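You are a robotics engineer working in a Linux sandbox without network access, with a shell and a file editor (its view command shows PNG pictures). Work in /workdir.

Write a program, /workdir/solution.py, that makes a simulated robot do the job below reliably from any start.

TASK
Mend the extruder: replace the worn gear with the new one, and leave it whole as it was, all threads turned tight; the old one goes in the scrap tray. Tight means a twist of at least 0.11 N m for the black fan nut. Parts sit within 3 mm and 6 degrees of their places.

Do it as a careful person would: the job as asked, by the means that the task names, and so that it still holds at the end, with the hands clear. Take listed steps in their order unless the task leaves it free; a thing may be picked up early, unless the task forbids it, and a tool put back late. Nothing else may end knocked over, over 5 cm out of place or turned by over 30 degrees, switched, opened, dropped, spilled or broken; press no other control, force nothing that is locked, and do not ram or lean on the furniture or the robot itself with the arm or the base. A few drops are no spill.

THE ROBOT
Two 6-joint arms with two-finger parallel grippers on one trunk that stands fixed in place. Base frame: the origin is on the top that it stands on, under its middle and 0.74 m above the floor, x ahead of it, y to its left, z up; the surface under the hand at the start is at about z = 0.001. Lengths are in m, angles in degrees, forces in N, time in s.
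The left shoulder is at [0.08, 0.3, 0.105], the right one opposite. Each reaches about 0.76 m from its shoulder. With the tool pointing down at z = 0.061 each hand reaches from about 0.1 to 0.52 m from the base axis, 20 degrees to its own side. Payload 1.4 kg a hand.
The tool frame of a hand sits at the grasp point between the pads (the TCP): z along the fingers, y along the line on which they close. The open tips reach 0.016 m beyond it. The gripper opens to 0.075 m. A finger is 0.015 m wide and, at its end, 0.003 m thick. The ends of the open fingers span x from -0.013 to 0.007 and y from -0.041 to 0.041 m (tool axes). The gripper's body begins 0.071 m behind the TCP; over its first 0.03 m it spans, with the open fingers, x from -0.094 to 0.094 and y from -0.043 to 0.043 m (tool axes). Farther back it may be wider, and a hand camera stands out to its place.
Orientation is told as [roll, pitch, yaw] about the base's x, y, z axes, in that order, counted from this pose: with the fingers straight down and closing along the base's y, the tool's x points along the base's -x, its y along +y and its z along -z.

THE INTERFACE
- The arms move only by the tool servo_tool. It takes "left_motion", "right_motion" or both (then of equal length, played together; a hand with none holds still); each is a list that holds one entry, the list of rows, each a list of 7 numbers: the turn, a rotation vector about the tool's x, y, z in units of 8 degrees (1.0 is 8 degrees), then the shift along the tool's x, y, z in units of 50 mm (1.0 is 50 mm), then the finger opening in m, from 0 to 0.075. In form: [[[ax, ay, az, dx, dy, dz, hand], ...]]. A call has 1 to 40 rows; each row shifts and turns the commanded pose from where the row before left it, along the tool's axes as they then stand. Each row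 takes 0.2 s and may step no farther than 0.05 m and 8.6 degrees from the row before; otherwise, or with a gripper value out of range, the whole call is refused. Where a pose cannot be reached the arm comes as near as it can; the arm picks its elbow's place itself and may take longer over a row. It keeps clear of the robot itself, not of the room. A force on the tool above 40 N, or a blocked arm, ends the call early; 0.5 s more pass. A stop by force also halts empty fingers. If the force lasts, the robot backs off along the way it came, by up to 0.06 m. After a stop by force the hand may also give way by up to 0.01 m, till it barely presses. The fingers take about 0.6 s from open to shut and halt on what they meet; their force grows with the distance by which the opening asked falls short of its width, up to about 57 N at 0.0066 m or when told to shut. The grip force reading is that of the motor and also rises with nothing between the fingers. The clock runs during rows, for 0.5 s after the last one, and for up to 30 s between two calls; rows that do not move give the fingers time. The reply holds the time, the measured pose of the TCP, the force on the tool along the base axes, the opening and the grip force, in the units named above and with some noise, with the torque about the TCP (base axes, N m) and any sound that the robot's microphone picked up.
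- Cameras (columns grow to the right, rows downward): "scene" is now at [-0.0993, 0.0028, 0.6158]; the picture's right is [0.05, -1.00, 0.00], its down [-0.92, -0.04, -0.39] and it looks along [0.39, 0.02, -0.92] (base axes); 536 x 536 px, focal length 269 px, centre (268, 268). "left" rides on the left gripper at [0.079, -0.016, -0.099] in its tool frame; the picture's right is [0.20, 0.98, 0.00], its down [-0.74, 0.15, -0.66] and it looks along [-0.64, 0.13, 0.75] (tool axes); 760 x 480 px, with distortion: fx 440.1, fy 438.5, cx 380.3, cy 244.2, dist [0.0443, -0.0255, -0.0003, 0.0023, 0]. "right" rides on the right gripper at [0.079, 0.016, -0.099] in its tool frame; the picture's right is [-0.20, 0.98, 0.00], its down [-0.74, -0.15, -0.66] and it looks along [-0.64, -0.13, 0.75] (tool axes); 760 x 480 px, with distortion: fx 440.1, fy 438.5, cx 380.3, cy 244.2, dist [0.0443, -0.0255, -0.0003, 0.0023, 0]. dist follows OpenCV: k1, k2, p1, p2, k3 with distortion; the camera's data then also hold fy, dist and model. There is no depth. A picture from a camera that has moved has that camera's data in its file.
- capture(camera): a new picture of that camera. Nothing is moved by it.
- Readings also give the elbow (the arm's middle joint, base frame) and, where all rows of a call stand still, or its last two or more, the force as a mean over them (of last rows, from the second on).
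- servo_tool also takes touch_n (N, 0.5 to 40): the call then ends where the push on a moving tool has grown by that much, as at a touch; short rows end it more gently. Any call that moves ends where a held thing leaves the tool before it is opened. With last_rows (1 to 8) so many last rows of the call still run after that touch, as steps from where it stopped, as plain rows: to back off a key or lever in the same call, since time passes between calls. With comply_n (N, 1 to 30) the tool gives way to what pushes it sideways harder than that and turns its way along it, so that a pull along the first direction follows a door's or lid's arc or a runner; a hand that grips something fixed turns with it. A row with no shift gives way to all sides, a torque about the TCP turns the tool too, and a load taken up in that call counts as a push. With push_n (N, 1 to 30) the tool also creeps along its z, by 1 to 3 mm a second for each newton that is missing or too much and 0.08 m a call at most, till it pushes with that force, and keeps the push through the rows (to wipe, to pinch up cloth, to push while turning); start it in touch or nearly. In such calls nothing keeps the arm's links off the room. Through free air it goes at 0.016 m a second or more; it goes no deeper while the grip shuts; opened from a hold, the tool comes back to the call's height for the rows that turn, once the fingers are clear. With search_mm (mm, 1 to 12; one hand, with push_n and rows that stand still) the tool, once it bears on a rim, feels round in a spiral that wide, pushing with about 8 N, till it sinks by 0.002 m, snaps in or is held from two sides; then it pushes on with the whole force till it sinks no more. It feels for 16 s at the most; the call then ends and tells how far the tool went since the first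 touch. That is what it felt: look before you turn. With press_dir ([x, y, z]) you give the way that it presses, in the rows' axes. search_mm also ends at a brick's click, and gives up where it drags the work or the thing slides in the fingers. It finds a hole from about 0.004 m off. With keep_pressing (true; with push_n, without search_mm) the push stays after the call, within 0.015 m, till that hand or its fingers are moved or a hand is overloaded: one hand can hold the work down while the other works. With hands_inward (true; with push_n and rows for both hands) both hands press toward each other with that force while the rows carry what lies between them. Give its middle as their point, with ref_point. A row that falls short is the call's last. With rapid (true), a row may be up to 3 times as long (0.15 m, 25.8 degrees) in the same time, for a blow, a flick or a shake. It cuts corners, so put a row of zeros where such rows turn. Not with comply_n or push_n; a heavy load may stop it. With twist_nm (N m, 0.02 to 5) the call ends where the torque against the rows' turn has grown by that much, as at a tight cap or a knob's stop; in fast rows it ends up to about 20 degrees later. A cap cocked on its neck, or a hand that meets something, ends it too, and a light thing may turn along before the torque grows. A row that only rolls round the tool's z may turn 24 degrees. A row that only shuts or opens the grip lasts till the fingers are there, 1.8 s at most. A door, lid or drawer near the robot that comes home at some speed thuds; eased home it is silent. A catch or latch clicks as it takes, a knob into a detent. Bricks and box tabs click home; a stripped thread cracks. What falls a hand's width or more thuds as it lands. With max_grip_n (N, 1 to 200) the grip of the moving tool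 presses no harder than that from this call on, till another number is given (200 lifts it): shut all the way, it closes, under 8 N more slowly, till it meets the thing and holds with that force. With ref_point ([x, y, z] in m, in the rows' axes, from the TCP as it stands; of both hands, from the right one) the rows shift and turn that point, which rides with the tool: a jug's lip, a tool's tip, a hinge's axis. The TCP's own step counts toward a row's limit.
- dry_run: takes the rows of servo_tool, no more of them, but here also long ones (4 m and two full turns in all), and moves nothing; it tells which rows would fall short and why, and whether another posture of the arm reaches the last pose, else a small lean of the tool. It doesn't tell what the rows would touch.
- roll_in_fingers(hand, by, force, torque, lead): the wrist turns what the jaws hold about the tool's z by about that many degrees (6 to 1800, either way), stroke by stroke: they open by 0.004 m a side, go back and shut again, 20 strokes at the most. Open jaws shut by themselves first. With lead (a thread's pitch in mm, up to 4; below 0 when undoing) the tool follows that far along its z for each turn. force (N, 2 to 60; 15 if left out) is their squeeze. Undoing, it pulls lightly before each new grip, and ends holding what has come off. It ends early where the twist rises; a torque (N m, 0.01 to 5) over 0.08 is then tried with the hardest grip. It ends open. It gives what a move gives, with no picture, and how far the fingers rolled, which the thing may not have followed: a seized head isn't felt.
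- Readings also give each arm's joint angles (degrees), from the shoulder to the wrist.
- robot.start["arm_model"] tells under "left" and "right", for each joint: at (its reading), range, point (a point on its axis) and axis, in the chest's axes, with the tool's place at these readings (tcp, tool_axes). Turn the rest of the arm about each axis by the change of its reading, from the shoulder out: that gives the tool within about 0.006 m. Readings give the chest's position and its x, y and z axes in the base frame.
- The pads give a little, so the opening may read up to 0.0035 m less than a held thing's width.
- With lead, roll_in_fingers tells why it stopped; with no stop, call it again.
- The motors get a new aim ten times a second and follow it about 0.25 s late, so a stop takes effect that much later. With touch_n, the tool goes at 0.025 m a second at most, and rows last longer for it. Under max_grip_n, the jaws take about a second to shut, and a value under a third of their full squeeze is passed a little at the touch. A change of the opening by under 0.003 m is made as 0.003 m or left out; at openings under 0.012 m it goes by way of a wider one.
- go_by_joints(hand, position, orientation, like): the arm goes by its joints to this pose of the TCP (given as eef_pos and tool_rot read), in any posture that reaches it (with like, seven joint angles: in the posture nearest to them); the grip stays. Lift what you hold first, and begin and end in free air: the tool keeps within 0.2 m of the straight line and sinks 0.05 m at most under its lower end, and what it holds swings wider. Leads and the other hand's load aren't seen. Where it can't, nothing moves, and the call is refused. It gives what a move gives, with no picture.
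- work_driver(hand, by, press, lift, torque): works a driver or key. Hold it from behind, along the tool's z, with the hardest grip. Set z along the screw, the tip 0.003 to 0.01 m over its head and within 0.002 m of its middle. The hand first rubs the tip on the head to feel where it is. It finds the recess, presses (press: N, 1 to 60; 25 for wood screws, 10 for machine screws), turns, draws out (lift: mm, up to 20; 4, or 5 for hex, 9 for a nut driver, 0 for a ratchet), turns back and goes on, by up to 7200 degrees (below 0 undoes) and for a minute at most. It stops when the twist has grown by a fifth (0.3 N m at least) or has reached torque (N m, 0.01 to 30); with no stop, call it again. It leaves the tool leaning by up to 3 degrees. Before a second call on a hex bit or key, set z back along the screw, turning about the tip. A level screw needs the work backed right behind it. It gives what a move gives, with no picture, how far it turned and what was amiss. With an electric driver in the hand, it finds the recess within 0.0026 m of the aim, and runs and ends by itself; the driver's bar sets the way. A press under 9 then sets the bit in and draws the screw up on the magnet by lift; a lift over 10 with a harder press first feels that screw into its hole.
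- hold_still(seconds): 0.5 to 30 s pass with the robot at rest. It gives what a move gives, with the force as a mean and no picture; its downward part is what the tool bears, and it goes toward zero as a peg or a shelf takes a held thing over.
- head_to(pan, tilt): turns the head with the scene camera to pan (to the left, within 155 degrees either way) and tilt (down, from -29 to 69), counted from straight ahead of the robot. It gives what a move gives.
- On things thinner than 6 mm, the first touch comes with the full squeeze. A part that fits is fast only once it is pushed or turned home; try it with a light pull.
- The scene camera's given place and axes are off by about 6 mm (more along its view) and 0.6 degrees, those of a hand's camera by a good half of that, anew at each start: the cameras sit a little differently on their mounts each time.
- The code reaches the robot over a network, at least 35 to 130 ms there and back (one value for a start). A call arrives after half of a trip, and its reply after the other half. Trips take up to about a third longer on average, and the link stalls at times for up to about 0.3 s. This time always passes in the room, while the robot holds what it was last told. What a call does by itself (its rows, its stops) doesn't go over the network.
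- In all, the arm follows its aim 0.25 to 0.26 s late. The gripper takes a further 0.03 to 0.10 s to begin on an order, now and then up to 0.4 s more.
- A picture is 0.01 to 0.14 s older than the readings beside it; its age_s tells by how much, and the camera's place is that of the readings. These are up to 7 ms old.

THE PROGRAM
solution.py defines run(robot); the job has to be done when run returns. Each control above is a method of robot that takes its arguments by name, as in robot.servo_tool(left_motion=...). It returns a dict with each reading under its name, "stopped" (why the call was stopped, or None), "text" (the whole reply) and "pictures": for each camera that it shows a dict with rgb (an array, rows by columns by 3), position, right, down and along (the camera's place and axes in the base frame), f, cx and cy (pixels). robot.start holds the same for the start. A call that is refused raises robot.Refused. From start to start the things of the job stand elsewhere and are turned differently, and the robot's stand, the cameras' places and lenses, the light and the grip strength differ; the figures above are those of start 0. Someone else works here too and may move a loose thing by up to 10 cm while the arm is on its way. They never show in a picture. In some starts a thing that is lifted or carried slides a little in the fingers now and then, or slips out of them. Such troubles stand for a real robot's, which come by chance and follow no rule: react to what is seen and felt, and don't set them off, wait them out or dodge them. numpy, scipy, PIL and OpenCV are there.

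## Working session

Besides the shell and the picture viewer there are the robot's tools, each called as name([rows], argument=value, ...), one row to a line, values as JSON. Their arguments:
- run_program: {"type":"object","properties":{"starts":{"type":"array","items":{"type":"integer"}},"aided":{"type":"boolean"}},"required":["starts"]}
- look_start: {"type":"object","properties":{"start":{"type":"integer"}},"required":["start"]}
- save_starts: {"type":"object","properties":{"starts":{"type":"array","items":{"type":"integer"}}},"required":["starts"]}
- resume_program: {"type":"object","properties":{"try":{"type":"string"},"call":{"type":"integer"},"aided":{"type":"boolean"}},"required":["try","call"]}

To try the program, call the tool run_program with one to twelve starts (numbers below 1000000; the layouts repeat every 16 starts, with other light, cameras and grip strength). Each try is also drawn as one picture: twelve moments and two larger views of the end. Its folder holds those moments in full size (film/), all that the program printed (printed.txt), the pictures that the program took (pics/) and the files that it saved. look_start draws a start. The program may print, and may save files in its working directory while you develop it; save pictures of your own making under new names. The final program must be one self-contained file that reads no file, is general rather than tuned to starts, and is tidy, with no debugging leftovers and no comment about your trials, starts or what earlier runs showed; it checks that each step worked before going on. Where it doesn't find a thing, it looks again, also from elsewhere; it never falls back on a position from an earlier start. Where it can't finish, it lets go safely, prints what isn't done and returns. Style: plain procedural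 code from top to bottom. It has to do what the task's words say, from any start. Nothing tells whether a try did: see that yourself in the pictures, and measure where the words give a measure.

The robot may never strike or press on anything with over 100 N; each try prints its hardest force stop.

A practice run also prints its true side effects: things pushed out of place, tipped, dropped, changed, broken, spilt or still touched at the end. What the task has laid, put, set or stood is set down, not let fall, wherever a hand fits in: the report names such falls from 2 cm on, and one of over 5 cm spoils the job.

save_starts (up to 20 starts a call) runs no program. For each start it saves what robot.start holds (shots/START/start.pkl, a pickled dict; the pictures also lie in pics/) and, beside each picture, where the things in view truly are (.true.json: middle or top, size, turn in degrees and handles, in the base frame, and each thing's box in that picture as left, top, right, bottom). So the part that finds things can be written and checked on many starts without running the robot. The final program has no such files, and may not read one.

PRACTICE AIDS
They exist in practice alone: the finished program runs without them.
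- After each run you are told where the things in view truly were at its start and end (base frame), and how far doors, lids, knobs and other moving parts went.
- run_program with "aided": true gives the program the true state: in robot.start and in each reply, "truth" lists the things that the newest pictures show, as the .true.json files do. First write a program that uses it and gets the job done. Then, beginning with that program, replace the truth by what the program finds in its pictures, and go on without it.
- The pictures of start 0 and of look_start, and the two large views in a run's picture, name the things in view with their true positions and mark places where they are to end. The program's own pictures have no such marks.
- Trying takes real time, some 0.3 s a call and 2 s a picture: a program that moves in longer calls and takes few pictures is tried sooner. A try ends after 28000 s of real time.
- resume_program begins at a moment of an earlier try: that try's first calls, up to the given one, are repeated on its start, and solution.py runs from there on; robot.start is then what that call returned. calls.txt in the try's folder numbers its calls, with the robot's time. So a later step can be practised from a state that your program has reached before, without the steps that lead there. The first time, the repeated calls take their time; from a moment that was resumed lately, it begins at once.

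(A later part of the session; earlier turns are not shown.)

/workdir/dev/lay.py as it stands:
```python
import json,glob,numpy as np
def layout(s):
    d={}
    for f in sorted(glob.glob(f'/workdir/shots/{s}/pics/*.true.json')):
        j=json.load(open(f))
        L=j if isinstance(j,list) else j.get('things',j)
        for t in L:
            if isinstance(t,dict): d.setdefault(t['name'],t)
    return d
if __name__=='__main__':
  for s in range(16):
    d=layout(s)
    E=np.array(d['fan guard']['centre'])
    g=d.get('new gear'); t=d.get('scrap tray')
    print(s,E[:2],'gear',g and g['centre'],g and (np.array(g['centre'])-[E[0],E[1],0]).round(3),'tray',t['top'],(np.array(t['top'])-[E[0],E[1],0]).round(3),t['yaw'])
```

```bash
cd /workdir && sed -n 1,330p dev/p6.py
```

```text
# ---------------------------------------------------------------- taking hold

def grasp_pose(part, P, yaw, lean):
    """The hand's pose for holding a part at P; yaw counts from the part's own x."""
    middle = part.height - part.bite / 2 + 0.006 * np.sin(lean * DEG)
    return P @ hand_pose(UP * middle, yaw, lean) @ pose(UP * part.bite / 2)


def seat_merit(arm, part, yaw, lean):
    """How well the arm reaches a part's seat and the top of the studs with this grasp."""
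    seat = job.extruder @ part.seat
    turns = (0, STROKE / 2, STROKE) if part.kind == "nut" else (0,)
    return min(reach_of(arm, grasp_pose(part, seat, yaw - turn, lean), part.clear - seat[2, 3]) for turn in turns)


def plan_grasps(arm):
    """Choose each part's grasp: plates by their sides, gears and bearing along the gap between the posts."""
    for part in job.parts:
        ahead = bearing_of(arm, job.extruder[:3, 3]) - yaw_of(job.extruder) + STROKE / 2
        yaws = {"nut": (ahead, ahead - 20, ahead + 20), "gear": (-55, 125), "bearing": (-50, 130)}.get(part.kind, (0,))
        part.grasp = first_good([(yaw, lean) for lean in LEANS for yaw in yaws], lambda grasp: seat_merit(arm, part, *grasp))
        note('grasp', part.name, part.grasp)
        if part.grasp is None:
            raise Trouble(f"the seat of the {part.name} is out of reach")
        yaw, best = part.grasp
        part.leans = [lean for lean in sorted(LEANS, key=lambda lean: abs(lean - best)) if seat_merit(arm, part, yaw, lean) > 0.5] or [best]


def upright_grasps(arm, part, P):
    """Hand poses round a part that stands upright: those that will also do at its seat, and others."""
    ahead = bearing_of(arm, P[:3, 3]) - yaw_of(P)
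    yaws = ahead + np.array(TURNS) if part.round else part.grasp[0] + np.array([0, 90, -90, 180])
    return ((grasp_pose(part, P, yaw, lean) for lean in part.leans for yaw in (yaws if part.round else yaws[:1])),
            (grasp_pose(part, P, yaw, lean) for lean in (*LEANS, 32, 40) for yaw in yaws))


def slanting_grasp(part, P, yaw, lean):
    """The hand's pose for holding a part that lies anyhow; a plate is taken near the edge that faces the hand."""
    T = hand_pose((0, 0, 0), yaw, lean)
    toward_hand = np.clip(-(inv(P) @ T)[:2, 2] / 0.6, -1, 1)
    T = shifted(T, apply(P, (*toward_hand * max(part.half - 0.009, 0), part.height / 2)) + T[:3, 2] * 0.0035)
    return shifted(T, UP * max(level_of(part, P) + 0.002 - finger_level(T), 0))


def slanting_grasps(arm, part, P):
    if not part.round:
        yaws = [np.arctan2(y, x) / DEG + turn for x, y, z in P[:3, :3].T if abs(z) < 0.4 for turn in (90, -90)]
    elif abs(P[2, 2]) < 0.98:
        yaws = np.arctan2(P[1, 2], P[0, 2]) / DEG + np.array([0, 180, 90, -90, 20, -20, 160, -160])
    else:
        yaws = bearing_of(arm, P[:3, 3]) + np.array(TURNS)
    return (slanting_grasp(part, P, yaw, lean) for lean in (0, -12, 12, -24, 24, -34, 34, -40, 40, -48, 48) for yaw in yaws)


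def grasps_of(arm, part, P):
    """Sets of hand poses round a part. With the first, it can be fitted or set down a quarter turn nearer upright."""
    if tilt_of(P) < 3:
        return *upright_grasps(arm, part, P), slanting_grasps(arm, part, P)

    def askew(T):
        angle = tilt_of(inv(P @ part.flip) @ T)
        return round(min(angle, 180 - angle) if part.reversible else angle)

    poses = [T for T in slanting_grasps(arm, part, P) if not grounded(T)]
    return sorted((T for T in poses if askew(T) < (57 if tilt_of(P) < 120 else 143)), key=askew), poses


def plan_pick(part):
    """The arm and its hand's pose for picking up a loose part; in a tight spot, the fingers may be stopped short."""
    for short, least in ((0, 0.5), (0, 0.25), (0.008, 0.25)):
        for arm in sorted(job.arms, key=lambda arm: len(arm.dead_ends) // 3):
            for options in grasps_of(arm, part, part.pose):
                best = first_good(options, lambda T: room(arm, shifted(T, UP * short), 0.035, part), least)
                if best is not None:
                    return arm, best
    forget_dead_ends()
    if any(np.linalg.norm(point - footing(part, part.pose)) < 0.01 for point in job.letdowns):
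        drag(part)
    give_up_place(part, f"the fingers cannot get at the {part.name}")


def drag(part):
    """Draw a part that is hemmed in toward the open, with the shut fingertips on its top."""
    place, ways = footing(part, part.pose), arc((0, 0, 0), 0.025, 12)[:, :3]
    top = np.r_[place[:2], corners_of(part, part.pose)[:, 2].max()]
    way = ways[gaps(place + ways + UP * 0.004, part).argmax()]
    for arm in job.arms:
        poses = (hand_pose(top, bearing_of(arm, top) + turn, lean) for lean in (0, 12, -12, 24, -24, 36, -36, 46) for turn in TURNS)
        T = first_good(poses, lambda T: min(room(arm, shifted(T, way * share), 0.035, part, True) for share in (0, 0.5, 1)))
        if T is not None:
            note('DRAG', arm.side, part.name, way / MM)
            switch_to(arm)
            grip(arm, 0.003)
            travel(arm, shifted(T, UP * 0.035))
            lower(arm, shifted(T, UP * -0.008))
            slide(arm, shifted(where(arm), way), 0.004, push_n=4, press_dir=(-where(arm)[2, :3]).tolist())
            return


def forget_dead_ends():
    for arm in job.arms:
        arm.dead_ends.clear()


def give_up_place(part, reason):
    job.letdowns.append(footing(part, part.pose))
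    part.place = "lost"
    raise Mishap(reason)


def check_table(arm, part):
    """Look at a loose part from close by, and correct its pose."""
    view = look(arm)
    P = spot(part, view, footing(part, part.pose), 0.04)[0]
    truth(part)
    if P is None:
        give_up_place(part, f"the {part.name} is not where it was")
    take_note(part, P, view)


def close_in(arm, part, target, deeper=0.0):
    """Lower the open fingers round a part to a pose, or deeper; returns the height that is left."""
    above = shifted(target, UP * (corners_of(part, part.pose)[:, 2].max() + 0.005 - finger_level(target)))
    slide(arm, above)
    settle(arm, above, 0.8 * MM, 2)
    return lower(arm, shifted(target, UP * -deeper))


def take_hold(arm, part, force=GRIP):
    """Shut the fingers on a part, across it or end to end."""
    across = abs((inv(where(arm)) @ part.pose)[1, 2]) < 0.7
    grip(arm, 0.0, force)
    arm.span = width(arm)
    if abs(arm.span - (2 * part.half if across else part.height) + MM) > 3 * MM:
        grip(arm, part.opening)
        raise Mishap(f"the fingers missed the {part.name}")


def carry(arm, part):
    """From now on the part rides in the fingers, which have squared and centred it."""
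    hold = inv(where(arm)) @ part.pose
    side = hold[1, :3] * (1, 1, 0) if part.round and abs(hold[1, 2]) < 0.7 else hold[1, :3] * (abs(hold[1, :3]) == abs(hold[1, :3]).max())
    hold = turned(hold, np.cross(hold[:3, :3] @ side, (0, 1, 0)) / np.linalg.norm(side), apply(hold, part.middle))
    hold[1, 3] -= apply(hold, part.middle)[1]
    if part.round:
        hold = hold @ upright((0, 0, 0), facing(inv(hold)) - part.grasp[0])
    arm.held, arm.hold, arm.hold_seen = part, hold, False
    part.place, part.fell = "hand", False
    forget_dead_ends()


def release(arm, place):
    part, arm.held = arm.held, None
    part.place, part.pose = place, where(arm) @ arm.hold
    grip(arm, part.opening)


def over_seat(part, foot):
    """A part's pose straight above its seat."""
    return job.extruder @ pose(UP * (foot - part.seat[2, 3])) @ part.seat


def draw_out(arm, part, foot):
    """Lift the hand straight up from a part's height, and on to where it is clear of the studs."""
    here = where(arm)
    stopped = slide(arm, shifted(here, UP * (part.clear - foot)), 0.005)
    return stopped or part.clear < HOVER and slide(arm, eased(arm, shifted(here, UP * (HOVER - foot))), 0.008)


def reach_in(arm, part, grasp):
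    """Put the open fingers round a part that is on the extruder."""
    grip(arm, part.opening)
    above = eased(arm, grasp_pose(part, over_seat(part, HOVER), *grasp))
    travel(arm, above)
    if not check_extruder(arm, part):
        raise Mishap(f"the {part.name} is not on the extruder")
    if not settle(arm, above, 0.004, 0):
        travel(arm, above)
    settle(arm, above, MM)
    if part.clear < HOVER:
        slide(arm, grasp_pose(part, over_seat(part, part.clear), *grasp), 0.008)
        sight(arm, part)
    part.pose = over_seat(part, part.seat[2, 3] if part.place == "seat" else part.pose[2, 3])
    left = close_in(arm, part, grasp_pose(part, part.pose, *grasp))
    if left > 0.7 * part.bite:
        raise Mishap(f"the fingers did not get round the {part.name}")
    settle(arm, shifted(grasp_pose(part, part.pose, *grasp), UP * max(left, 0) * (part.kind == "gear")), tries=2)
    state(arm, 'round ' + part.name)


def get_round(arm, part, grasp):
    """Put the open fingers round a loose part; where it lies flat, they first feel for the table beside it."""
    level = level_of(part, part.pose)
    gap = finger_level(part.pose @ grasp) - level
    if abs(lean_of(part.pose)) > 1 or gap > 0.015 or part.place == "astray":
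        close_in(arm, part, part.pose @ grasp)
        return
    close_in(arm, part, part.pose @ grasp, gap + 0.009)
    felt = finger_level(where(arm))
    note('level', felt / MM, 'believed', level / MM)
    if felt > level + 0.009:
        raise Mishap(f"the fingers did not get round the {part.name}")
    before = part.pose = shifted(part.pose, UP * (felt - level))
    part.sure = True
    check_table(arm, part)
    if steps(before, part.pose, 0.006) > 2:
        raise Mishap(f"the {part.name} lies otherwise than it seemed")
    slide(arm, part.pose @ grasp)
    settle(arm, part.pose @ grasp, 0.8 * MM, 2)


def pick_loose(part):
    """Pick up a part from wherever it lies, with the arm that can get at it."""
    for _ in range(3):
        arm, T = plan_pick(part)
        switch_to(arm)
        grip(arm, part.opening + 0.004)
        grasp, believed = inv(part.pose) @ T, part.pose
        note('PICK', arm.side, part.name, part.place, 'tilt', tilt_of(part.pose), 'hand', wrapped(facing(T) - bearing_of(arm, T[:3, 3])), np.arcsin(T[2, 0]) / DEG)
        try:
            travel(arm, shifted(T, UP * 0.035))
            check_table(arm, part)
            if steps(believed, part.pose, 0.008) < 1:
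                get_round(arm, part, grasp)
                state(arm, 'round ' + part.name)
                take_hold(arm, part)
                break
        except Mishap:
            if not dead_end(arm, T):
                arm.dead_ends.append(T)
            raise
    else:
        arm.dead_ends.append(T)
        raise Mishap(f"the {part.name} looks different each time")
    rise = max(0.012, part.clear - level_of(part, part.pose)) if part.place == "astray" else 0.012
    carry(arm, part)
    slide(arm, shifted(where(arm), UP * rise), touch_n=15)
    if tilt_of(part.pose) < 3:
        check_hold(arm, look(arm))


def clings(arm, below):
    """Try to strip the next part off the held one with a nudge sideways; says whether it still hangs on."""
    here = where(arm)
    slide(arm, here @ pose((0, 0.004, 0)), 0.002)
    slide(arm, shifted(here, UP * 0.004), 0.004)
    view = sight(arm, below) or look(arm)
    held, shares = view.tool @ arm.hold, []
    mask_out(view, corners_of(arm.held, held), 2)
    for P in (job.extruder @ below.seat, held @ inv(arm.held.seat) @ below.seat):
        edges = in_view(view, part_edges(below, P, view), stacked(below))
        edges = edges[unmasked(view, pixels(view, edges[:, :3]))]
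        shares.append(fit(view, edges, P, (0.5, 0.5, 1, 0, 0, 0), 0, (3, 2, 2))[1])
        draw(view, edges, 'cling')
    note('CLING?', below.name, np.array(shares), shares[1] > max(shares[0], 0.6)); truth(below)
    return shares[1] > max(shares[0], 0.6)


def pick_from_extruder(arm, part):
    if part.kind == "nut":
        unscrew(arm, part)
    else:
        reach_in(arm, part, part.grasp)
        take_hold(arm, part)
    carry(arm, part)
    start = where(arm)
    stopped = slide(arm, shifted(start, UP * max(part.mouth + 0.003 - foot_of(arm), 0)), 0.005)
    below = [other for other, _ in stacked() if other.mouth == part.mouth and part.kind != "nut"]
    if below and not stopped and clings(arm, below[-1]):
        lower(arm, shifted(start, -UP * MM))
        release(arm, "threaded")
        raise Mishap(f"the {below[-1].name} clings to the {part.name}")
    if stopped or draw_out(arm, part, foot_of(arm)):
        raise Mishap(f"the {part.name} does not come off")
    check_hold(arm, look(arm))


# ---------------------------------------------------------------- the nuts

def stroke(arm, part, start, end, lift=0.0, **options):
    """Turn the hand round a nut from one yaw to another; returns why it was stopped."""
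    shares = np.linspace(0, 1, int(abs(end - start) / (20 if options.get("rapid") else 8)) + 2)
    poses = [grasp_pose(part, shifted(part.pose, UP * lift * s), start + s * (end - start), part.grasp[1]) for s in shares]
    path = [read_of(arm, T) for T in poses]
    if options.get("rapid"):
        path.insert(0, read_pose(arm))
    return play(arm, path + path[-1:] * 3, **options)


def swing_back(arm, part, to, turns):
    """Let go of a nut that has made so many turns, and go back for a new grip."""
    grip(arm, part.opening)
    part.pose[2, 3] = max(part.pose[2, 3] + turns * PITCH, part.seat[2, 3])
    stroke(arm, part, to + wrapped(facing(where(arm)) - yaw_of(part.pose) - to), to, rapid=True)
    settle(arm, grasp_pose(part, part.pose, to, part.grasp[1]), 1.2 * MM, 2)


def unscrew(arm, part):
    """Undo a nut stroke by stroke under a light pull, until it follows the pull."""
    end, lean = part.grasp
    reach_in(arm, part, (end - STROKE, lean))
    part.tight = False
    for k in range(45):
        take_hold(arm, part)
        hold, level = inv(where(arm)) @ part.pose, tip_of(where(arm))[2]
        stroke(arm, part, end - STROKE, end, 3 * MM)
        state(arm, f'undo {k} rise %.1f' % ((tip_of(where(arm))[2] - level) / MM))
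        if tip_of(where(arm))[2] - level > 2 * MM and not slide(arm, shifted(where(arm), UP * 4 * MM), touch_n=4):
            if tip_of(where(arm))[2] - level > 5 * MM:
                part.pose = where(arm) @ hold
                return
        swing_back(arm, part, end - STROKE, STROKE / 360)
    raise Mishap("a nut does not come off")


def tighten(arm, part, friction):
    """Turn a nut on in small steps with the hardest grip; says whether its twist has reached TIGHT."""
    take_hold(arm, part, 200)
    twists = [0.0]
    for yaw in part.grasp[0] - np.arange(0, STROKE, 7.5):
        stroke(arm, part, yaw, yaw - 7.5)
        twists.append(reading(arm, "moment")[2] - friction)
        if np.mean(twists[-2:]) >= TIGHT:
            break
    note('twists', np.array(twists), 'friction', friction)
    return np.mean(twists[-2:]) >= TIGHT


def screw_on(arm, part):
    """Run a nut down its stud, and tighten it."""
```

```bash
cd /workdir && sed -n 330,620p dev/p6.py; cat dev/mk.py; cat dev/e14.py dev/e15.py dev/e17.py
```

```text
    """Run a nut down its stud, and tighten it."""
    start, free_twists = part.grasp[0], []
    reach_in(arm, part, part.grasp)
    for k in range(45):
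        take_hold(arm, part)
        stopped = stroke(arm, part, start, start - STROKE, -1.5 * MM, twist_nm=0.08)
        twist, friction = reading(arm, "moment")[2], np.median(free_twists + [0.02])
        state(arm, f'do {k}')
        swing_back(arm, part, start, -STROKE / 360)
        if not stopped and twist < friction + 0.1:
            free_twists.append(twist)
        elif tighten(arm, part, friction):
            grip(arm, part.opening)
            slide(arm, shifted(where(arm), UP * 0.018))
            part.tight = check_extruder(arm, part) and part.place == "seat"
            return
        else:
            swing_back(arm, part, start, -STROKE / 360)
    raise Mishap("a nut does not get tight")


# ---------------------------------------------------------------- putting down

def set_down(arm, P):
    """Lower the held part to pose P until it stands, let go, and see where it is."""
    part = arm.held
    travel(arm, shifted(P @ inv(arm.hold), UP * 0.022))
    if arm.hold_seen:
        check_hold(arm, look(arm))
        slide(arm, shifted(P @ inv(arm.hold), UP * 0.01))
    if lower(arm, shifted(P @ inv(arm.hold), UP * -0.012)) > (0.02 if arm.hold_seen else 0.028):
        job.letdowns.append(footing(part, P))
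        raise Mishap(f"something is in the way of the {part.name}")
    part.sure = arm.hold_seen and tilt_of(P) < 15
    release(arm, "table" if part.sure else "lost")
    part.pose = stood(part, flattened(part.pose, np.zeros(3)), footing(part, part.pose))
    slide(arm, shifted(where(arm), UP * 0.035))
    if part.sure:
        check_table(arm, part)
    else:
        search(part)


def ways_down(arm):
    """Poses at the origin in which the held part may be let go, the hand at yaw 0; the most upright come first."""
    part, ways = arm.held, []
    for lean in range(-54, 55, 2):
        P = hand_pose((0, 0, 0), 0, lean) @ arm.hold
        quarters, askew = round(tilt_of(P) / 90) % (2 if part.reversible else 4), abs(lean_of(P))
        P = stood(part, flattened(P, np.zeros(3)) if askew < 2 else P, np.zeros(3))
        if askew < (5 if quarters == 1 and not part.round else 18) and not grounded(shifted(P @ inv(arm.hold), UP * FLOOR)):
            ways.append((quarters, round(askew), abs(lean), P))
    return [way[-1] for way in sorted(ways, key=lambda way: way[:3])]


def park(arm):
    """Stand the held part on a bare place of the table, as upright as the hand allows and ready to be taken again."""
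    part, main = arm.held, job.arms[0]
    size = part.half * (1 if part.round else 1.4)
    places = job.bare[(job.bare[:, 3] > size + 0.008) & (gaps(job.bare[:, :3]) > size + 0.018), :3]
    places = places[(np.linalg.norm(places, axis=1) > MAST + 0.11) & ~over(job.tray, TRAY, places)]
    for point in job.letdowns:
        places = places[np.linalg.norm(places - point, axis=1) > size + 0.02]
    from_work, from_main, from_arm = (np.linalg.norm((places - point)[:, :2], axis=1)
                                      for point in (job.extruder[:3, 3], main.points[0], arm.points[0]))
    awkward = np.maximum(0.21 - places[:, 0], 0) + np.maximum(from_arm - 0.38, 0)
    places = places[np.argsort(np.abs(from_work - 0.13) + 0.7 * np.abs(from_main - 0.3) + awkward)]
    places = places[:120] if arm.hold_seen and arm is main else places[::5][:120]

    def merit(P):
        fits = room(arm, P @ inv(arm.hold), 0.04, part)
        if fits <= 0.25:
            return 0
        P = stood(part, flattened(P, np.zeros(3)), footing(part, P))
        again = grasps_of(main, part, alike(part, P, P))[0]
        return min(fits, max([0.3] + [room(main, T, 0.04, part) for T in islice(again, 2 if tilt_of(P) < 3 else 12)]))

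    ways, arm.held, P = ways_down(arm), None, None
    while ways and P is None:
        way = ways.pop(0)
        P = first_good((upright(point, bearing_of(arm, point) + turn) @ way for point in places for turn in TURNS), merit)
    arm.held = part
    if P is None:
        raise Trouble(f"there is no room to put the {part.name} down")
    note('park at', rel(P), yaw_of(P), 'tilt', tilt_of(P), 'hand', wrapped(facing(P @ inv(arm.hold)) - bearing_of(arm, P[:3, 3])), np.arcsin((P @ inv(arm.hold))[2, 0]) / DEG)
    set_down(arm, P)


def look_at_tray(arm):
    """See where the tray stands now."""
    points = search_places(job.tray[:3, 3])
    for _ in range(30):
        point = points.pop(0) if points else job.tray[:3, 3]
        T = viewpoint(arm, point)
        if T is not None:
            travel(arm, T)
            view = look(arm)
            mask_out(view, corners_of(arm.held, view.tool @ arm.hold), 6)
            tray = find_tray(view, point, 0.2, 2 * MM)
            if tray is not None:
                job.tray = tray
                if np.linalg.norm(tray[:3, 3] - point) < 0.03:
                    return
                points.insert(0, tray[:3, 3])
    raise Trouble("the scrap tray is nowhere to be seen")


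def scrap(arm):
    """Put the held part in the tray; it goes in aslant where the arm cannot stand it upright."""
    look_at_tray(arm)
    part = arm.held
    ways = [hand_pose((0, 0, 0), 0, lean) @ arm.hold for lean in range(0, 37, 6)]
    points = apply(job.tray, [(along, 0, TRAY_FLOOR) for along in (0, 0.02, -0.02)])
    options = (stood(part, upright(point, bearing_of(arm, point) + turn) @ way, point)
               for way in sorted(ways, key=lambda way: abs(lean_of(way))) for point in points for turn in TURNS)
    P = first_good(options, lambda P: room(arm, shifted(P @ inv(arm.hold), UP * 0.007), 0.03, part))
    if P is None:
        raise Trouble("the scrap tray is out of reach")
    note('scrap at', rel(P), tilt_of(P))
    set_down(arm, P)


def suits_seat(arm):
    """Whether the held part can be fitted as it lies in the fingers."""
    part, T = arm.held, job.extruder @ arm.held.seat @ inv(arm.hold)
    turned_by = wrapped(facing(inv(arm.hold)) - part.grasp[0])
    return arm.hold_seen and abs(turned_by) < 20 and tilt_of(arm.hold) > 150 and reach_of(arm, T, part.clear - part.seat[2, 3]) > 0.25


def foot_of(arm):
    return (where(arm) @ arm.hold)[2, 3]


def feel_in(arm, until):
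    """Feel round for the hole under a light push; says whether the held part's foot sank below a height."""
    before = where(arm) @ arm.hold
    play(arm, [np.eye(4)] * 3, push_n=5, search_mm=5, press_dir=(-where(arm)[2, :3]).tolist())
    state(arm, 'searched foot %.1f' % (foot_of(arm) / MM))
    return foot_of(arm) < until and np.linalg.norm((where(arm) @ arm.hold - before)[:2, 3]) < 0.005


def measure_hold(arm):
    view = sight(arm)
    if view is None:
        raise Mishap("the extruder cannot be made out")
    check_hold(arm, view)
    if not arm.hold_seen:
        raise Mishap(f"the {arm.held.name} cannot be made out in the fingers")


def thread_on(arm):
    """Slip the held part over its studs or the shaft, lower it as far as it goes, and let go."""
    part = arm.held
    caught = part.mouth - 0.004

    def at(foot):
        return over_seat(part, foot) @ inv(arm.hold)

    travel(arm, eased(arm, at(HOVER)))
    measure_hold(arm)
    if part.clear < HOVER:
        settle(arm, eased(arm, at(HOVER)), MM)
        slide(arm, at(part.clear), 0.008)
        slide(arm, at(part.mouth + 0.006))
        measure_hold(arm)
    for _ in range(4):
        settle(arm, at(part.mouth + 0.003), 0.5 * MM)
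        state(arm, 'at mouth')
        lower(arm, at(part.mouth - 0.007))
        if foot_of(arm) < caught or feel_in(arm, caught):
            break
        slide(arm, at(part.mouth + 0.006))
        measure_hold(arm)
    else:
        raise Mishap(f"the {part.name} does not slip on")
    if part.kind != "nut":
        for _ in range(2):
            lower(arm, shifted(where(arm), UP * (part.seat[2, 3] - 0.003 - foot_of(arm))))
            if foot_of(arm) < part.seat[2, 3] + 0.004 or feel_in(arm, part.seat[2, 3] + 0.004):
                break
    note('let go at', foot_of(arm) / MM)
    release(arm, "threaded")
    draw_out(arm, part, part.pose[2, 3])
    if not check_extruder(arm, part):
        raise Mishap(f"the {part.name} is not on the extruder")


# ---------------------------------------------------------------- the job

def back_off(arm):
    """After a mishap, draw the hand straight up; what does not come along is let go."""
    for _ in range(2):
        if not arm.held and width(arm) < OPEN - 0.01:
            grip(arm, max(arm.opening, width(arm) + 0.006))
        here = where(arm)
        over = np.linalg.norm((tip_of(here) - job.extruder[:3, 3])[:2]) < 0.05
        rise = max(HOVER + 0.012 - tip_of(here)[2], 0.003) if over else 0.03
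        try:
            if not slide(arm, eased(arm, shifted(here, UP * rise)), touch_n=10):
                return
            if arm.held and over:
                release(arm, "lost")
        except Mishap as mishap:
            print(mishap)


def in_place(part, goal):
    """Whether a part is at its goal for good: set down there, not fallen, and tight if it is a nut."""
    if goal == "seat" and part.kind == "nut":
        return part.tight
    return part.place == goal and (goal == "table" or not part.fell)


def bring(part, goal):
    """Bring a part to the table, the tray or its seat, from wherever it is."""
    main = job.arms[0]
    for attempt in range(24):
        try:
            if part.place == "lost":
                search(part)
            if part.place in ("seat", "threaded") and not in_place(part, goal):
                switch_to(main)
                (screw_on if goal == "seat" and part.kind == "nut" else pick_from_extruder)(main, part)
            elif part.place != "hand" and not in_place(part, goal):
                pick_loose(part)
            if part.place == "hand":
                if goal == "seat" and job.arm is main and attempt % 4 != 3 and suits_seat(main):
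                    thread_on(main)
                else:
                    (scrap if goal == "tray" else park)(job.arm)
            if in_place(part, goal):
                note('DONE', part.name, goal); checkpoint()
                return
        except Mishap as mishap:
            print(f"{mishap}; trying again")
            note('MISHAP', str(mishap))
            back_off(job.arm)
    raise Trouble(f"the {part.name} could not be brought to the {goal}")


def leave(arm):
    """Put down what the hand holds, and take it clear of the work."""
    for attempt in range(5):
        try:
            back_off(arm)
            if arm.held and attempt < 3:
                park(arm)
            elif arm.held:
                lower(arm, shifted(where(arm), UP * (FLOOR - foot_of(arm))))
                release(arm, "lost")
                back_off(arm)
            travel(arm, arm.aside)
            return
        except (Mishap, Trouble, job.robot.Refused) as problem:
            print(f"the hand is not yet clear: {problem}")


def run(robot):
    job.robot, job.reply, job.letdowns, job.arm = robot, robot.start, [], None
    job.robot = Counting(robot)
    to_do = [("extruder", "view")]
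    try:
        left, right = make_arm("left"), make_arm("right")
        spread_arms((left, right))
        survey()
        job.arms = (left, right) if job.extruder[1, 3] > -0.007 else (right, left)
        job.arm = job.arms[0]
        new, worn, *stack = job.parts
        to_do = [(new, "table")] + [(part, "table") for part in stack[::-1]] + [(worn, "tray"), (new, "seat")]
        to_do += [(part, "seat") for part in stack]
        calibrate(job.arm)
        plan_grasps(job.arm)
        while to_do:
            bring(*to_do[0])
            to_do.pop(0)
        print("The extruder is mended.")
    except (Mishap, Trouble, robot.Refused) as problem:
        print(f"Stopped: {problem}. Not done:", ", ".join(f"{getattr(part, 'name', part)} to {goal}" for part, goal in to_do))
    if job.arm is not None:
        leave(job.arm)
#!/usr/bin/env python3
"""mk.py dev [extra.py] [run call]  |  mk.py final"""
import sys, re, base64, os
a = sys.argv[1:]
parts = [open(f'/workdir/dev/p{k}.py').read().rstrip('\n') for k in range(1, 7)]
src = '\n\n\n'.join(parts) + '\n'
if a[0] == 'final':
    out = []
    for l in src.split('\n'):
        if re.match(r'\s*(if [^:]*: )?(note|draw|state|truth|checkpoint)\(', l) or 'Counting(' in l:
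            continue
        out.append(l)
    src = '\n'.join(out)
    assert not re.search(r'\b(note|draw|state|truth|checkpoint)\(', src), re.search(r'.*\b(note|draw|state|truth|checkpoint)\(.*', src).group(0)
else:
    src += '\n\n' + open('/workdir/dev/dbg.py').read()
    rest = a[1:]
    if rest and rest[-1].isdigit():
        call, run = rest.pop(), rest.pop()
        src += f"\nRESUME_CALL={call}\nRESUME_STATE={base64.b64encode(open(f'/workdir/runs/{run}/state_{call}.pkl','rb').read())!r}\n"
    for e in rest:
        src += '\n\n' + open(f'/workdir/dev/{e}.py').read()
compile(src, 'solution.py', 'exec')
open('/workdir/solution.py', 'w').write(src)
print(len(src.split('\n')), 'lines')
# experiment: let go of the held part at random rows of carries
_play, _carry = play, carry
DBG.slip, DBG.slips, DBG.rng = None, 0, None
SLIP_P, SLIP_MAX = 0.4, 6
def carry(arm, part):
    _carry(arm, part)
    if DBG.rng is None: DBG.rng = np.random.default_rng(int(abs(job.extruder[0, 3]) * 1e7))
    DBG.slip = int(DBG.rng.integers(3, 50)) if DBG.rng.random() < SLIP_P and DBG.slips < SLIP_MAX and not getattr(part, 'slipped', 0) else None
def play(arm, path, **options):
    if arm.held and DBG.slip is not None and not options.get('search_mm'):
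        if DBG.slip < len(path) - 1:
            k, DBG.slip = DBG.slip, None
            if k: _play(arm, path[:k + 1], **options)
            held, arm.held = arm.held, None
            note('SLIP', held.name, rel(where(arm) @ arm.hold)); DBG.slips += 1; held.slipped = 1
            grip(arm, held.opening); job.reply = job.robot.hold_still(seconds=0.5); grip(arm, 0.0, GRIP); arm.held = held
            return _play(arm, [np.eye(4)] * 2)
        DBG.slip -= len(path) - 1
    return _play(arm, path, **options)
# experiment: drop parts beside the extruder or far off
_park, _thread_on = park, thread_on
def maybe_drop(arm, p):
    part = arm.held
    if DBG.rng.random() > p or getattr(part, 'slipped', 0) or DBG.slips >= SLIP_MAX or arm is not job.arms[0]: return
    DBG.slip = None
    def options():
        for _ in range(60):
            if part.round: point = apply(job.extruder, np.r_[DBG.rng.uniform((-.04, -.06), (.045, .06)), .135])
            else: point = np.r_[job.extruder[:2, 3] + DBG.rng.uniform((-.2, -.28), (.13, .28)), .06]
            if not over(job.extruder, (.033, .033), point): yield eased(arm, hand_pose(point, bearing_of(arm, point), 6))
    T = first_good(options(), lambda T: min(slack(arm, T) / 4, gaps(apply(T, hand_points(arm, .05))).min() / .012))
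    travel(arm, T); DBG.slip = 0; play(arm, [np.eye(4)] * 3)
def park(arm): maybe_drop(arm, .45 if arm.held.round else .2); _park(arm)
def thread_on(arm): maybe_drop(arm, .3 if arm.held.round else .15); _thread_on(arm)
SLIP_P, SLIP_MAX = 0.15, 5
# dev limit on a try's length
_search = search
def search(part):
    if job.reply['time_s'] > 3200: raise Trouble('dev time limit')
    _search(part)
```

```bash
cd /workdir && ls dev; grep -l "scene" dev/t*.py; cat dev/dbg.py dev/off.py dev/ed.py; cat dev/fake.py; ls runs/017 | head -20
```

```text
_e.py
_t.py
ba1.py
ba7.pkl
build.py
core.py
dbg.py
drops.py
e1.py
e10.py
e11.py
e13.py
e14.py
e15.py
e16.py
e17.py
e2.py
e3.py
e4.py
e5.py
e6.py
e7.py
e8.py
e9.py
ed.py
fake.py
fake2.py
fing.pkl
fing.py
fing2.py
fing3.py
fing4.py
gearcol.pkl
kfit.py
kfit2.py
kin.py
lay.py
lg.sh
lib0.py
mk.py
mont.py
moved.py
off.py
p1.py
p2.py
p3.py
p4.py
p5.py
p6.py
t1.py
t10.py
t11.py
t12.py
t13.py
t14.py
t15.py
t16.py
t17.py
t18.py
t19.py
t2.py
t20.py
t21.py
t22.py
t3.py
t4.py
t5.py
t6.py
t7.py
t8.py
t9.py
vis0.py
dev/t21.py
dev/t8.py
# ---- development helpers
import pickle, base64, os, time
np.set_printoptions(precision=2, suppress=True, linewidth=200)
import sys
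LOGFILE = sys.stdout if os.path.exists('/workdir/dev/p1.py') and os.getcwd() == '/workdir/dev' else open('log.txt', 'w')
DBG = SimpleNamespace(n=0, calls=0, truth=[], pics=0)
def note(*a):
    print(f"[{DBG.calls} {job.reply.get('time_s'):.0f}]", *[(round(float(x), 3) if isinstance(x, (float, np.floating)) else x) for x in a], flush=True, file=LOGFILE)
def overlay(view, edges, z=2, colour=(0, 255, 0)):
    im = cv2.resize(view.rgb, None, fx=z, fy=z, interpolation=cv2.INTER_CUBIC)
    uv = pixels(view, edges[:, :3])
    for u, ok in zip(uv * z + (z - 1) / 2, unmasked(view, uv)):
        cv2.circle(im, (int(round(u[0])), int(round(u[1]))), 1, colour if ok else (255, 0, 255), -1)
    return im
def draw(view, edges, tag=''):
    DBG.n += 1
    im = overlay(view, edges)
    if view.rgb.shape[1] > 700 and tag not in ('far',): im = im[:640, 440:1080]
    cv2.imwrite(f"fit_{DBG.calls:04d}_{DBG.n:03d}_{tag}.jpg", im[:, :, ::-1])
def rel(T):
    return (T[:3, 3] - job.extruder[:3, 3]) / MM
def state(arm, tag=''):
    T = where(arm); r = job.reply
    note(tag, 'tip', (tip_of(T) - job.extruder[:3, 3]) / MM, 'yaw %.1f' % facing(T), 'F', reading(arm, 'ft_force'), 'Mz', reading(arm, 'moment')[2], 'g', r[arm.side + '_grip_width'], r[arm.side + '_finger_force'], (r['stopped'] or '').replace('the force on the tool changed by as much as was asked', 'touch').split('; the c')[0][:90])
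class Counting:
    def __init__(s, robot): s.r = robot; s.start = robot.start; s.Refused = robot.Refused
    def __getattr__(s, k):
        f = getattr(s.r, k)
        def g(**kw):
            DBG.calls += 1
            r = f(**kw)
            if k == 'capture' and getattr(job, 'arm', None) is not None and LOGFILE is not sys.stdout: snapshot()
            if r.get('truth') is not None and k == 'capture': DBG.truth = r['truth']
            if k != 'capture':
                extra = [l for l in r['text'].split('\n') if l.strip() and not l.startswith(('left_', 'right_', 'chest', 'head', 'time_s', 'left joints', 'right joints')) and 'changed by as much' not in l]
                extra = [l for l in extra if 'the force on the tool changed' not in l]
                if extra: note('   >>', ' | '.join(extra)[:300])
            return r
        return g
def true_extruder():
    x, y = job.extruder[:2, 3]
    return np.array([round((x - .005) / .05) * .05 + .005, round((y - .0175) / .05) * .05 + .0175, 0])
def truth(part):
    for t in DBG.truth:
        if 'centre' in t and part.name.split()[-1] in t['name'].split()[-1:] and (part.kind != 'gear' or part.name == t['name']):
            note('     truth', t['name'], (np.array(t['centre']) - UP * part.height / 2 - true_extruder()) / MM, t['yaw'], t['tilt'])
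SNAP = None
def snapshot():
    global SNAP
    if SNAP is None: SNAP = open('snaps.pkl', 'wb')
    a = job.arm
    pickle.dump((DBG.calls, dict(parts=[(p.place, p.pose, p.tight) for p in job.parts], tray=job.tray, extruder=job.extruder, width=width(a), letdowns=job.letdowns, held=a.held and a.held.name,
        arm={k: v for k, v in vars(a).items() if k not in ('held', 'sightings')}, sightings=a.sightings[:5] + a.sightings[5:][-10:])), SNAP); SNAP.flush()
def checkpoint():
    d = {k: v for k, v in vars(job).items() if k not in ('robot',)}
    d['reply'] = {k: v for k, v in job.reply.items() if k != 'pictures'}
    pickle.dump(d, open(f"state_{DBG.calls}.pkl", "wb")); note('checkpoint', DBG.calls)
# offline helpers: from off import *
import sys, json, pickle, glob, os
for _k in range(1, 8):
    if os.path.exists(f'/workdir/dev/p{_k}.py'): exec(compile(open(f'/workdir/dev/p{_k}.py').read(), f'p{_k}.py', 'exec'))
exec(open('/workdir/dev/dbg.py').read())
def state_of(run, call):
    vars(job).update(pickle.load(open(f'/workdir/runs/{run}/state_{call}.pkl', 'rb'))); return job.arm
def pic(run, call):
    calls = [int(l.split()[0]) for l in open(f'/workdir/runs/{run}/calls.txt') if 'capture' in l]
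    files = sorted((f for f in glob.glob(f'/workdir/runs/{run}/pics/*.png') if not os.path.basename(f).startswith('000_')), key=lambda f: int(os.path.basename(f).split('_')[0]))
    return files[calls.index(call)]
def raw(run, n, cam='left'):
    f = pic(run, n)[:-4]
    p = json.load(open(f + '.json')); p['rgb'] = cv2.imread(f + '.png')[:, :, ::-1].copy(); return p
def load(run, n, arm, opening=0.05):
    job.robot = SimpleNamespace(capture=lambda camera: {'pictures': {camera: raw(run, n, camera)}})
    job.reply[arm.side + '_grip_width'] = opening
    return look(arm)
def sheet(ims, cols, name='m'):
    while len(ims) % cols: ims.append(ims[0] * 0)
    cv2.imwrite(f'/workdir/pics/{name}.png', np.vstack([np.hstack(ims[i:i + cols]) for i in range(0, len(ims), cols)])[:, :, ::-1])
def zoom(view, edges, half=70, z=3):
    im = overlay(view, edges, z); c = (pixels(view, edges[:, :3].mean(0)) * z).astype(int); h = half * z
    im = cv2.copyMakeBorder(im, h, h, h, h, cv2.BORDER_CONSTANT); c = np.clip(c, 0, (im.shape[1] - 2 * h, im.shape[0] - 2 * h))
    return im[c[1]:c[1] + 2 * h, c[0]:c[0] + 2 * h].copy()
_SN = {}
def snap(run, call):
    """restore the light state saved at a capture and return (arm, view)"""
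    if run not in _SN:
        f = open(f'/workdir/runs/{run}/snaps.pkl', 'rb'); d = {}
        try:
            while True: k, v = pickle.load(f); d[k] = v
        except EOFError: pass
        _SN[run] = d
    import copy
    s = copy.deepcopy(_SN[run][call]); job.extruder, job.tray, job.letdowns = s['extruder'], s['tray'], s['letdowns']
    job.parts = make_parts(); job.reply = {'time_s': 0}
    for p, (a, b, c) in zip(job.parts, s['parts']): p.place, p.pose, p.tight = a, b, c
    arm = job.arm = SimpleNamespace(**s['arm'], sightings=s['sightings'], held=next((p for p in job.parts if p.name == s['held']), None))
    return arm, load(run, call, arm, s['width'])
def named(n): return next(p for p in job.parts if p.name == n)
def sub(f, *pairs):
    f = '/workdir/dev/' + f
    p=open(f).read()
    for a,b in pairs:
        assert p.count(a)==1, (f,a,p.count(a))
        p=p.replace(a,b)
    open(f,'w').write(p)
# kinematic stand-in: checks the planner and the program's flow on all layouts, with true places instead of vision
import sys, json, pickle, os, time
for _k in range(1, 7): exec(compile(open(f'/workdir/dev/p{_k}.py').read(), f'p{_k}.py', 'exec'))
exec(open('/workdir/dev/dbg.py').read())
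from lay import layout
draw = truth = checkpoint = state = lambda *a: None
class Fake:
    class Refused(Exception): pass
    def __init__(s, n):
        s.start = pickle.load(open(f'/workdir/shots/{n}/start.pkl', 'rb')); s.r = dict(s.start); s.t = 0; s.calls = 0; s.pics = 0
        job.robot = s; job.reply = s.start
        s.arms = {k: make_arm(k) for k in ('left', 'right')}; s.T = {k: read_pose(a) for k, a in s.arms.items()}
        s.minslack = 99; s.ming = 9; s.turn = 0
    def rep(s):
        s.calls += 1; r = dict(s.r, stopped=None, text='', time_s=s.t)
        for k, T in s.T.items():
            r[k + '_eef_pos'] = T[:3, 3]; r[k + '_tool_rot'] = Rotation.from_matrix((T @ pose(rotvec=(0, -np.pi, 0)))[:3, :3]).as_euler('xyz', degrees=True)
        return r
    def servo_tool(s, left_motion=None, right_motion=None, rapid=False, **o):
        k = 'left' if left_motion else 'right'; rows = (left_motion or right_motion)[0]
        for r in rows:
            r = np.array(r); lim = 3 if rapid else 1
            if np.linalg.norm(r[:3]) * 8 > 8.6 * lim or np.linalg.norm(r[3:6]) > lim or not 0 <= r[6] <= .075: raise s.Refused(f'row {r}')
            s.T[k] = s.T[k] @ pose(r[3:6] * .05, r[:3] * 8 * DEG)
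            sl = slack(s.arms[k], s.T[k])
            if sl < 0 and s.calls != getattr(s,'lc',0): s.lc = s.calls; import traceback; note('LIMIT', sl, tip_of(s.T[k]), facing(s.T[k]), joints(s.arms[k], s.T[k]) / DEG, [f.name for f in traceback.extract_stack()[4:-3]])
            s.minslack = min(s.minslack, sl)
        w = rows[-1][6]
        if w == 0: w = 2 * CUR[0].half - MM
        s.r[k + '_grip_width'] = w; s.t += .2 * len(rows) + .65 + (.6 if 'max_grip_n' in o else 0)
        return s.rep()
    def hold_still(s, seconds): s.t += seconds; return s.rep()
CUR = [None]
_bring = bring
def bring(part, goal):
    CUR[0] = part; t = job.robot.r.t; _bring(part, goal); LOG.append(f'{part.name}>{goal} {job.robot.r.t - t:.0f}')
def survey():
    v = prepare(job.robot.start['pictures']['scene']); E = D['fan guard']['centre']
    job.extruder = find_extruder(v); off = np.r_[E[:2], 0] - job.extruder[:3, 3]; job.bare = bare_places(v); job.bare[:, :3] += off
    job.extruder = pose((E[0], E[1], 0)); job.parts = make_parts(); T = D['scrap tray']; job.tray = upright((*T['top'][:2], 0), T['yaw'])
def find_mount(arm):
    arm.mount = pose((.079, 0, -.099))
    for turn, lean in ((0.4, 25),): arrives(arm, overlook(arm, 0.165, -turn * bearing_of(arm, job.extruder[:3, 3]), lean))
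def look(arm): job.robot.r.pics += 1; return SimpleNamespace(tool=where(arm), pose=where(arm) @ arm.mount)
def sight(arm, loose=None, rough=False):
    if len(arm.sightings) < 5: arm.sightings.append(0)
    return look(arm)
def mask_out(*a): pass
def clings(*a): return False
def find_tray(*a): return job.tray
def check_hold(arm, view): arm.hold_seen = True
def spot(part, view, centre, reach, ruled_out=()):
    if part.name == 'new gear' and part.place == 'lost':
        return (pose(G) if np.abs(G - centre).max() < .1 else None), 1
    return part.pose, 1
def spot_threaded(part, view):
    P = job.extruder @ part.seat
    return shifted(P, UP * .004) if part.kind == 'nut' and part.pose[2, 3] > .115 else P
def unscrew(arm, part):
    end, lean = part.grasp; reach_in(arm, part, (end - STROKE, lean)); take_hold(arm, part); stroke(arm, part, end - STROKE, end); swing_back(arm, part, end - STROKE, 1); take_hold(arm, part); stroke(arm, part, end - STROKE, end)
    part.pose = part.pose @ upright((0, 0, 0), 0)
def screw_on(arm, part):
    reach_in(arm, part, part.grasp); part.tight = True; part.place = 'seat'; slide(arm, shifted(where(arm), UP * .018))
_lower = lower
def ring_colour(*a): return np.array([200, 50, 50])
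def lower(arm, target):
    if not arm.held and tip_of(target)[2] < 0: target = shifted(target, UP * (FLOOR + .0015 - tip_of(target)[2]))
    if arm.held:
        z = (target @ arm.hold)[2, 3]; floor = arm.held.seat[2, 3] if np.linalg.norm(rel(target @ arm.hold)[:2]) < 30 else FLOOR
        target = shifted(target, UP * max(0, floor - z))
    return _lower(arm, target)
_note = note
def note(*a):
    if a[0] in ('LIMIT', 'MISHAP') or len(sys.argv) > 2: _note(*a)
    if a[0] == 'park at': PARK.append(tuple(a[1][:2].round().astype(int).tolist()))
    if a[0] == 'grasp': GR.append(a[2] and (round(a[2][0]), a[2][1]))
    if a[0] == 'scrap at': GR.append(('tray', round(a[2])))
for n in eval(sys.argv[1]):
    D = layout(n); LOG = []; PARK = []; GR = []; DBG.calls = 0
    E = np.array(D['fan guard']['centre'])
    G = np.r_[(D['new gear']['centre'][:2] if 'new gear' in D else E[:2] + {2: (.085, -.025), 4: (-.07, -.025)}[n]), FLOOR]
    f = Fake(n); t = time.time(); run(f)
    print(n, job.arm.side, 'sim %.0fs cpu %.0fs calls %d pics %d slack %.1f' % (f.t, time.time() - t, f.calls, f.pics, f.minslack), GR, PARK, sep='\n   ')
    if len(sys.argv) > 2: print(LOG)ls: cannot access 'runs/017': No such file or directory
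```

```bash
cd /workdir && cat dev/t21.py; ls runs | tail -30; ls runs/017_110 2>/dev/null | head; cat dev/fake2.py
```

```text
from off import *
ims=[]
for run in ('014_start21','014_start39'):
    fs = sorted(glob.glob(f'/workdir/runs/{run}/pics/*_scene.png'), key=lambda f:int(os.path.basename(f).split('_')[0]))
    a, b = (cv2.imread(f)[:, :, ::-1].astype(np.float32) for f in (fs[1], fs[4]))
    print([json.load(open(f[:-4]+'.json'))['position'] for f in fs[1:5]], np.median(np.abs(a-b)), np.median(b/(a+1)))
    d = np.abs(cv2.GaussianBlur(a-b,(0,0),1.0)).max(2)
    c = lambda im: cv2.resize(im[60:400,100:440], None, fx=1.6, fy=1.6, interpolation=cv2.INTER_CUBIC)
    ims += [c(a).clip(0,255).astype(np.uint8), c(b).clip(0,255).astype(np.uint8), c(np.dstack([d*6]*3)).clip(0,255).astype(np.uint8)]
sheet(ims,3)
015_start71
015_start72
015_start73
015_start76
015_start77
015_start79
016_start80
016_start81
016_start82
016_start83
016_start84
016_start86
016_start87
016_start88
016_start89
016_start90
016_start92
016_start95
017_start100
017_start103
017_start104
017_start105
017_start106
017_start107
017_start109
017_start110
017_start111
017_start96
017_start97
017_start98
# kinematic stand-in with fallen parts
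import sys
src = open('/workdir/dev/fake.py').read().split('for n in eval(sys.argv[1]):')
exec(src[0])
rng = np.random.default_rng(1)
def spot(part, view, centre, reach, ruled_out=()):
    P = TRUE.get(part.name)
    if P is None or np.abs(footing(part, P) - centre).max() > reach * .9: return None, 0
    return alike(part, P, part.pose), 1
_release = release
def release(arm, place):
    part = arm.held; _release(arm, place)
    P = flattened(part.pose, np.zeros(3)); f = footing(part, part.pose)
    TRUE[part.name] = stood(part, P, np.r_[f[:2], FLOOR]) if place != 'threaded' else None
    if place != 'threaded': EV.append(f'{part.name} down tilt {tilt_of(P):.0f} askew {lean_of(part.pose):.0f}')
_take = take_hold
def take_hold(arm, part, force=GRIP):
    across = abs((inv(where(arm)) @ part.pose)[1, 2]) < 0.7
    WID[0] = (2 * part.half if across else part.height) - MM
    _take(arm, part, force)
_servo = Fake.servo_tool
def servo(s, **o):
    r = _servo(s, **o); k = 'left' if o.get('left_motion') else 'right'
    if o[k + '_motion'][0][-1][6] == 0: s.r[k + '_grip_width'] = r[k + '_grip_width'] = WID[0]
    return r
Fake.servo_tool = servo
WID = [0]
def lower(arm, target):
    z = level_of(arm.held, target @ arm.hold) if arm.held else finger_level(target)
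    floor = BOARD[2] if over(job.extruder, BOARD, tip_of(target)) else FLOOR
    if arm.held and np.linalg.norm(rel(target @ arm.hold)[:2]) < 30: floor = arm.held.seat[2, 3]
    return _lower(arm, shifted(target, UP * max(0, floor - z)))
_carry = carry
def carry(arm, part):
    _carry(arm, part); TRUE[part.name] = None
_park = park
def park(arm):
    part = arm.held
    if part.name in FALLEN: return _park(arm)
    FALLEN.add(part.name)
    while True:
        p = np.r_[job.extruder[:2, 3] + rng.uniform(-.2, .17, 2), FLOOR]
        if len(FALLEN) % 2 and part.round:
            p = apply(job.extruder, np.r_[rng.uniform((-.04, -.06), (.04, .06)), BOARD[2]])
            if not over(job.extruder, (.035, .035), p): break
            continue
        if len(FALLEN) % 3 == 0: p[:2] = rng.uniform((.05, -.25), (.5, .35))
        if gaps(p[None])[0] > part.half * 1.4 + .002 and np.linalg.norm(p) > .13 and not over(job.tray, TRAY, p): break
    tip = rng.choice([90, 90, 180, 0] if part.round else [180, 0, 0, 90, 15])
    P = stood(part, upright(p, rng.uniform(0, 360)) @ pose(rotvec=(0, tip * DEG, 0)), p)
    TRUE[part.name] = P; EV.append(f'FELL {part.name} tip {tip} at {rel(P)[:2].round()}')
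    part.place, part.pose, part.sure, arm.held, part.fell = 'lost', where(arm) @ arm.hold, False, None, True
    raise Mishap('slip')
def spot_threaded(part, view):
    if TRUE.get(part.name) is not None: return None
    P = job.extruder @ part.seat
    return shifted(P, UP * .004) if part.kind == 'nut' and part.pose[2, 3] > .115 else P
def note(*a):
    if a[0] in ('LIMIT', 'MISHAP', 'NOWAY', 'SWITCH') and str(a[1]) != 'slip': EV.append(' '.join(map(str, a)))
    if len(sys.argv) > 2: _note(*a)
def print(*a, **k):
    if 'file' in k or 'trying again' not in str(a[0]): __builtins__.print(*a, **k)
for n in eval(sys.argv[1]):
    D = layout(n); LOG = []; PARK = []; GR = []; DBG.calls = 0; EV = []; FALLEN = set()
    E = np.array(D['fan guard']['centre'])
    G = np.r_[(D['new gear']['centre'][:2] if 'new gear' in D else E[:2] + {2: (.085, -.025), 4: (-.07, -.025)}[n]), FLOOR]
    TRUE = {'new gear': pose(G)}
    f = Fake(n); t = time.time(); run(f)
    print(n, job.arm.side, 'sim %.0fs cpu %.0fs calls %d pics %d slack %.1f' % (f.t, time.time() - t, f.calls, f.pics, f.minslack)); print('   ' + '\n   '.join(EV), flush=True)
```

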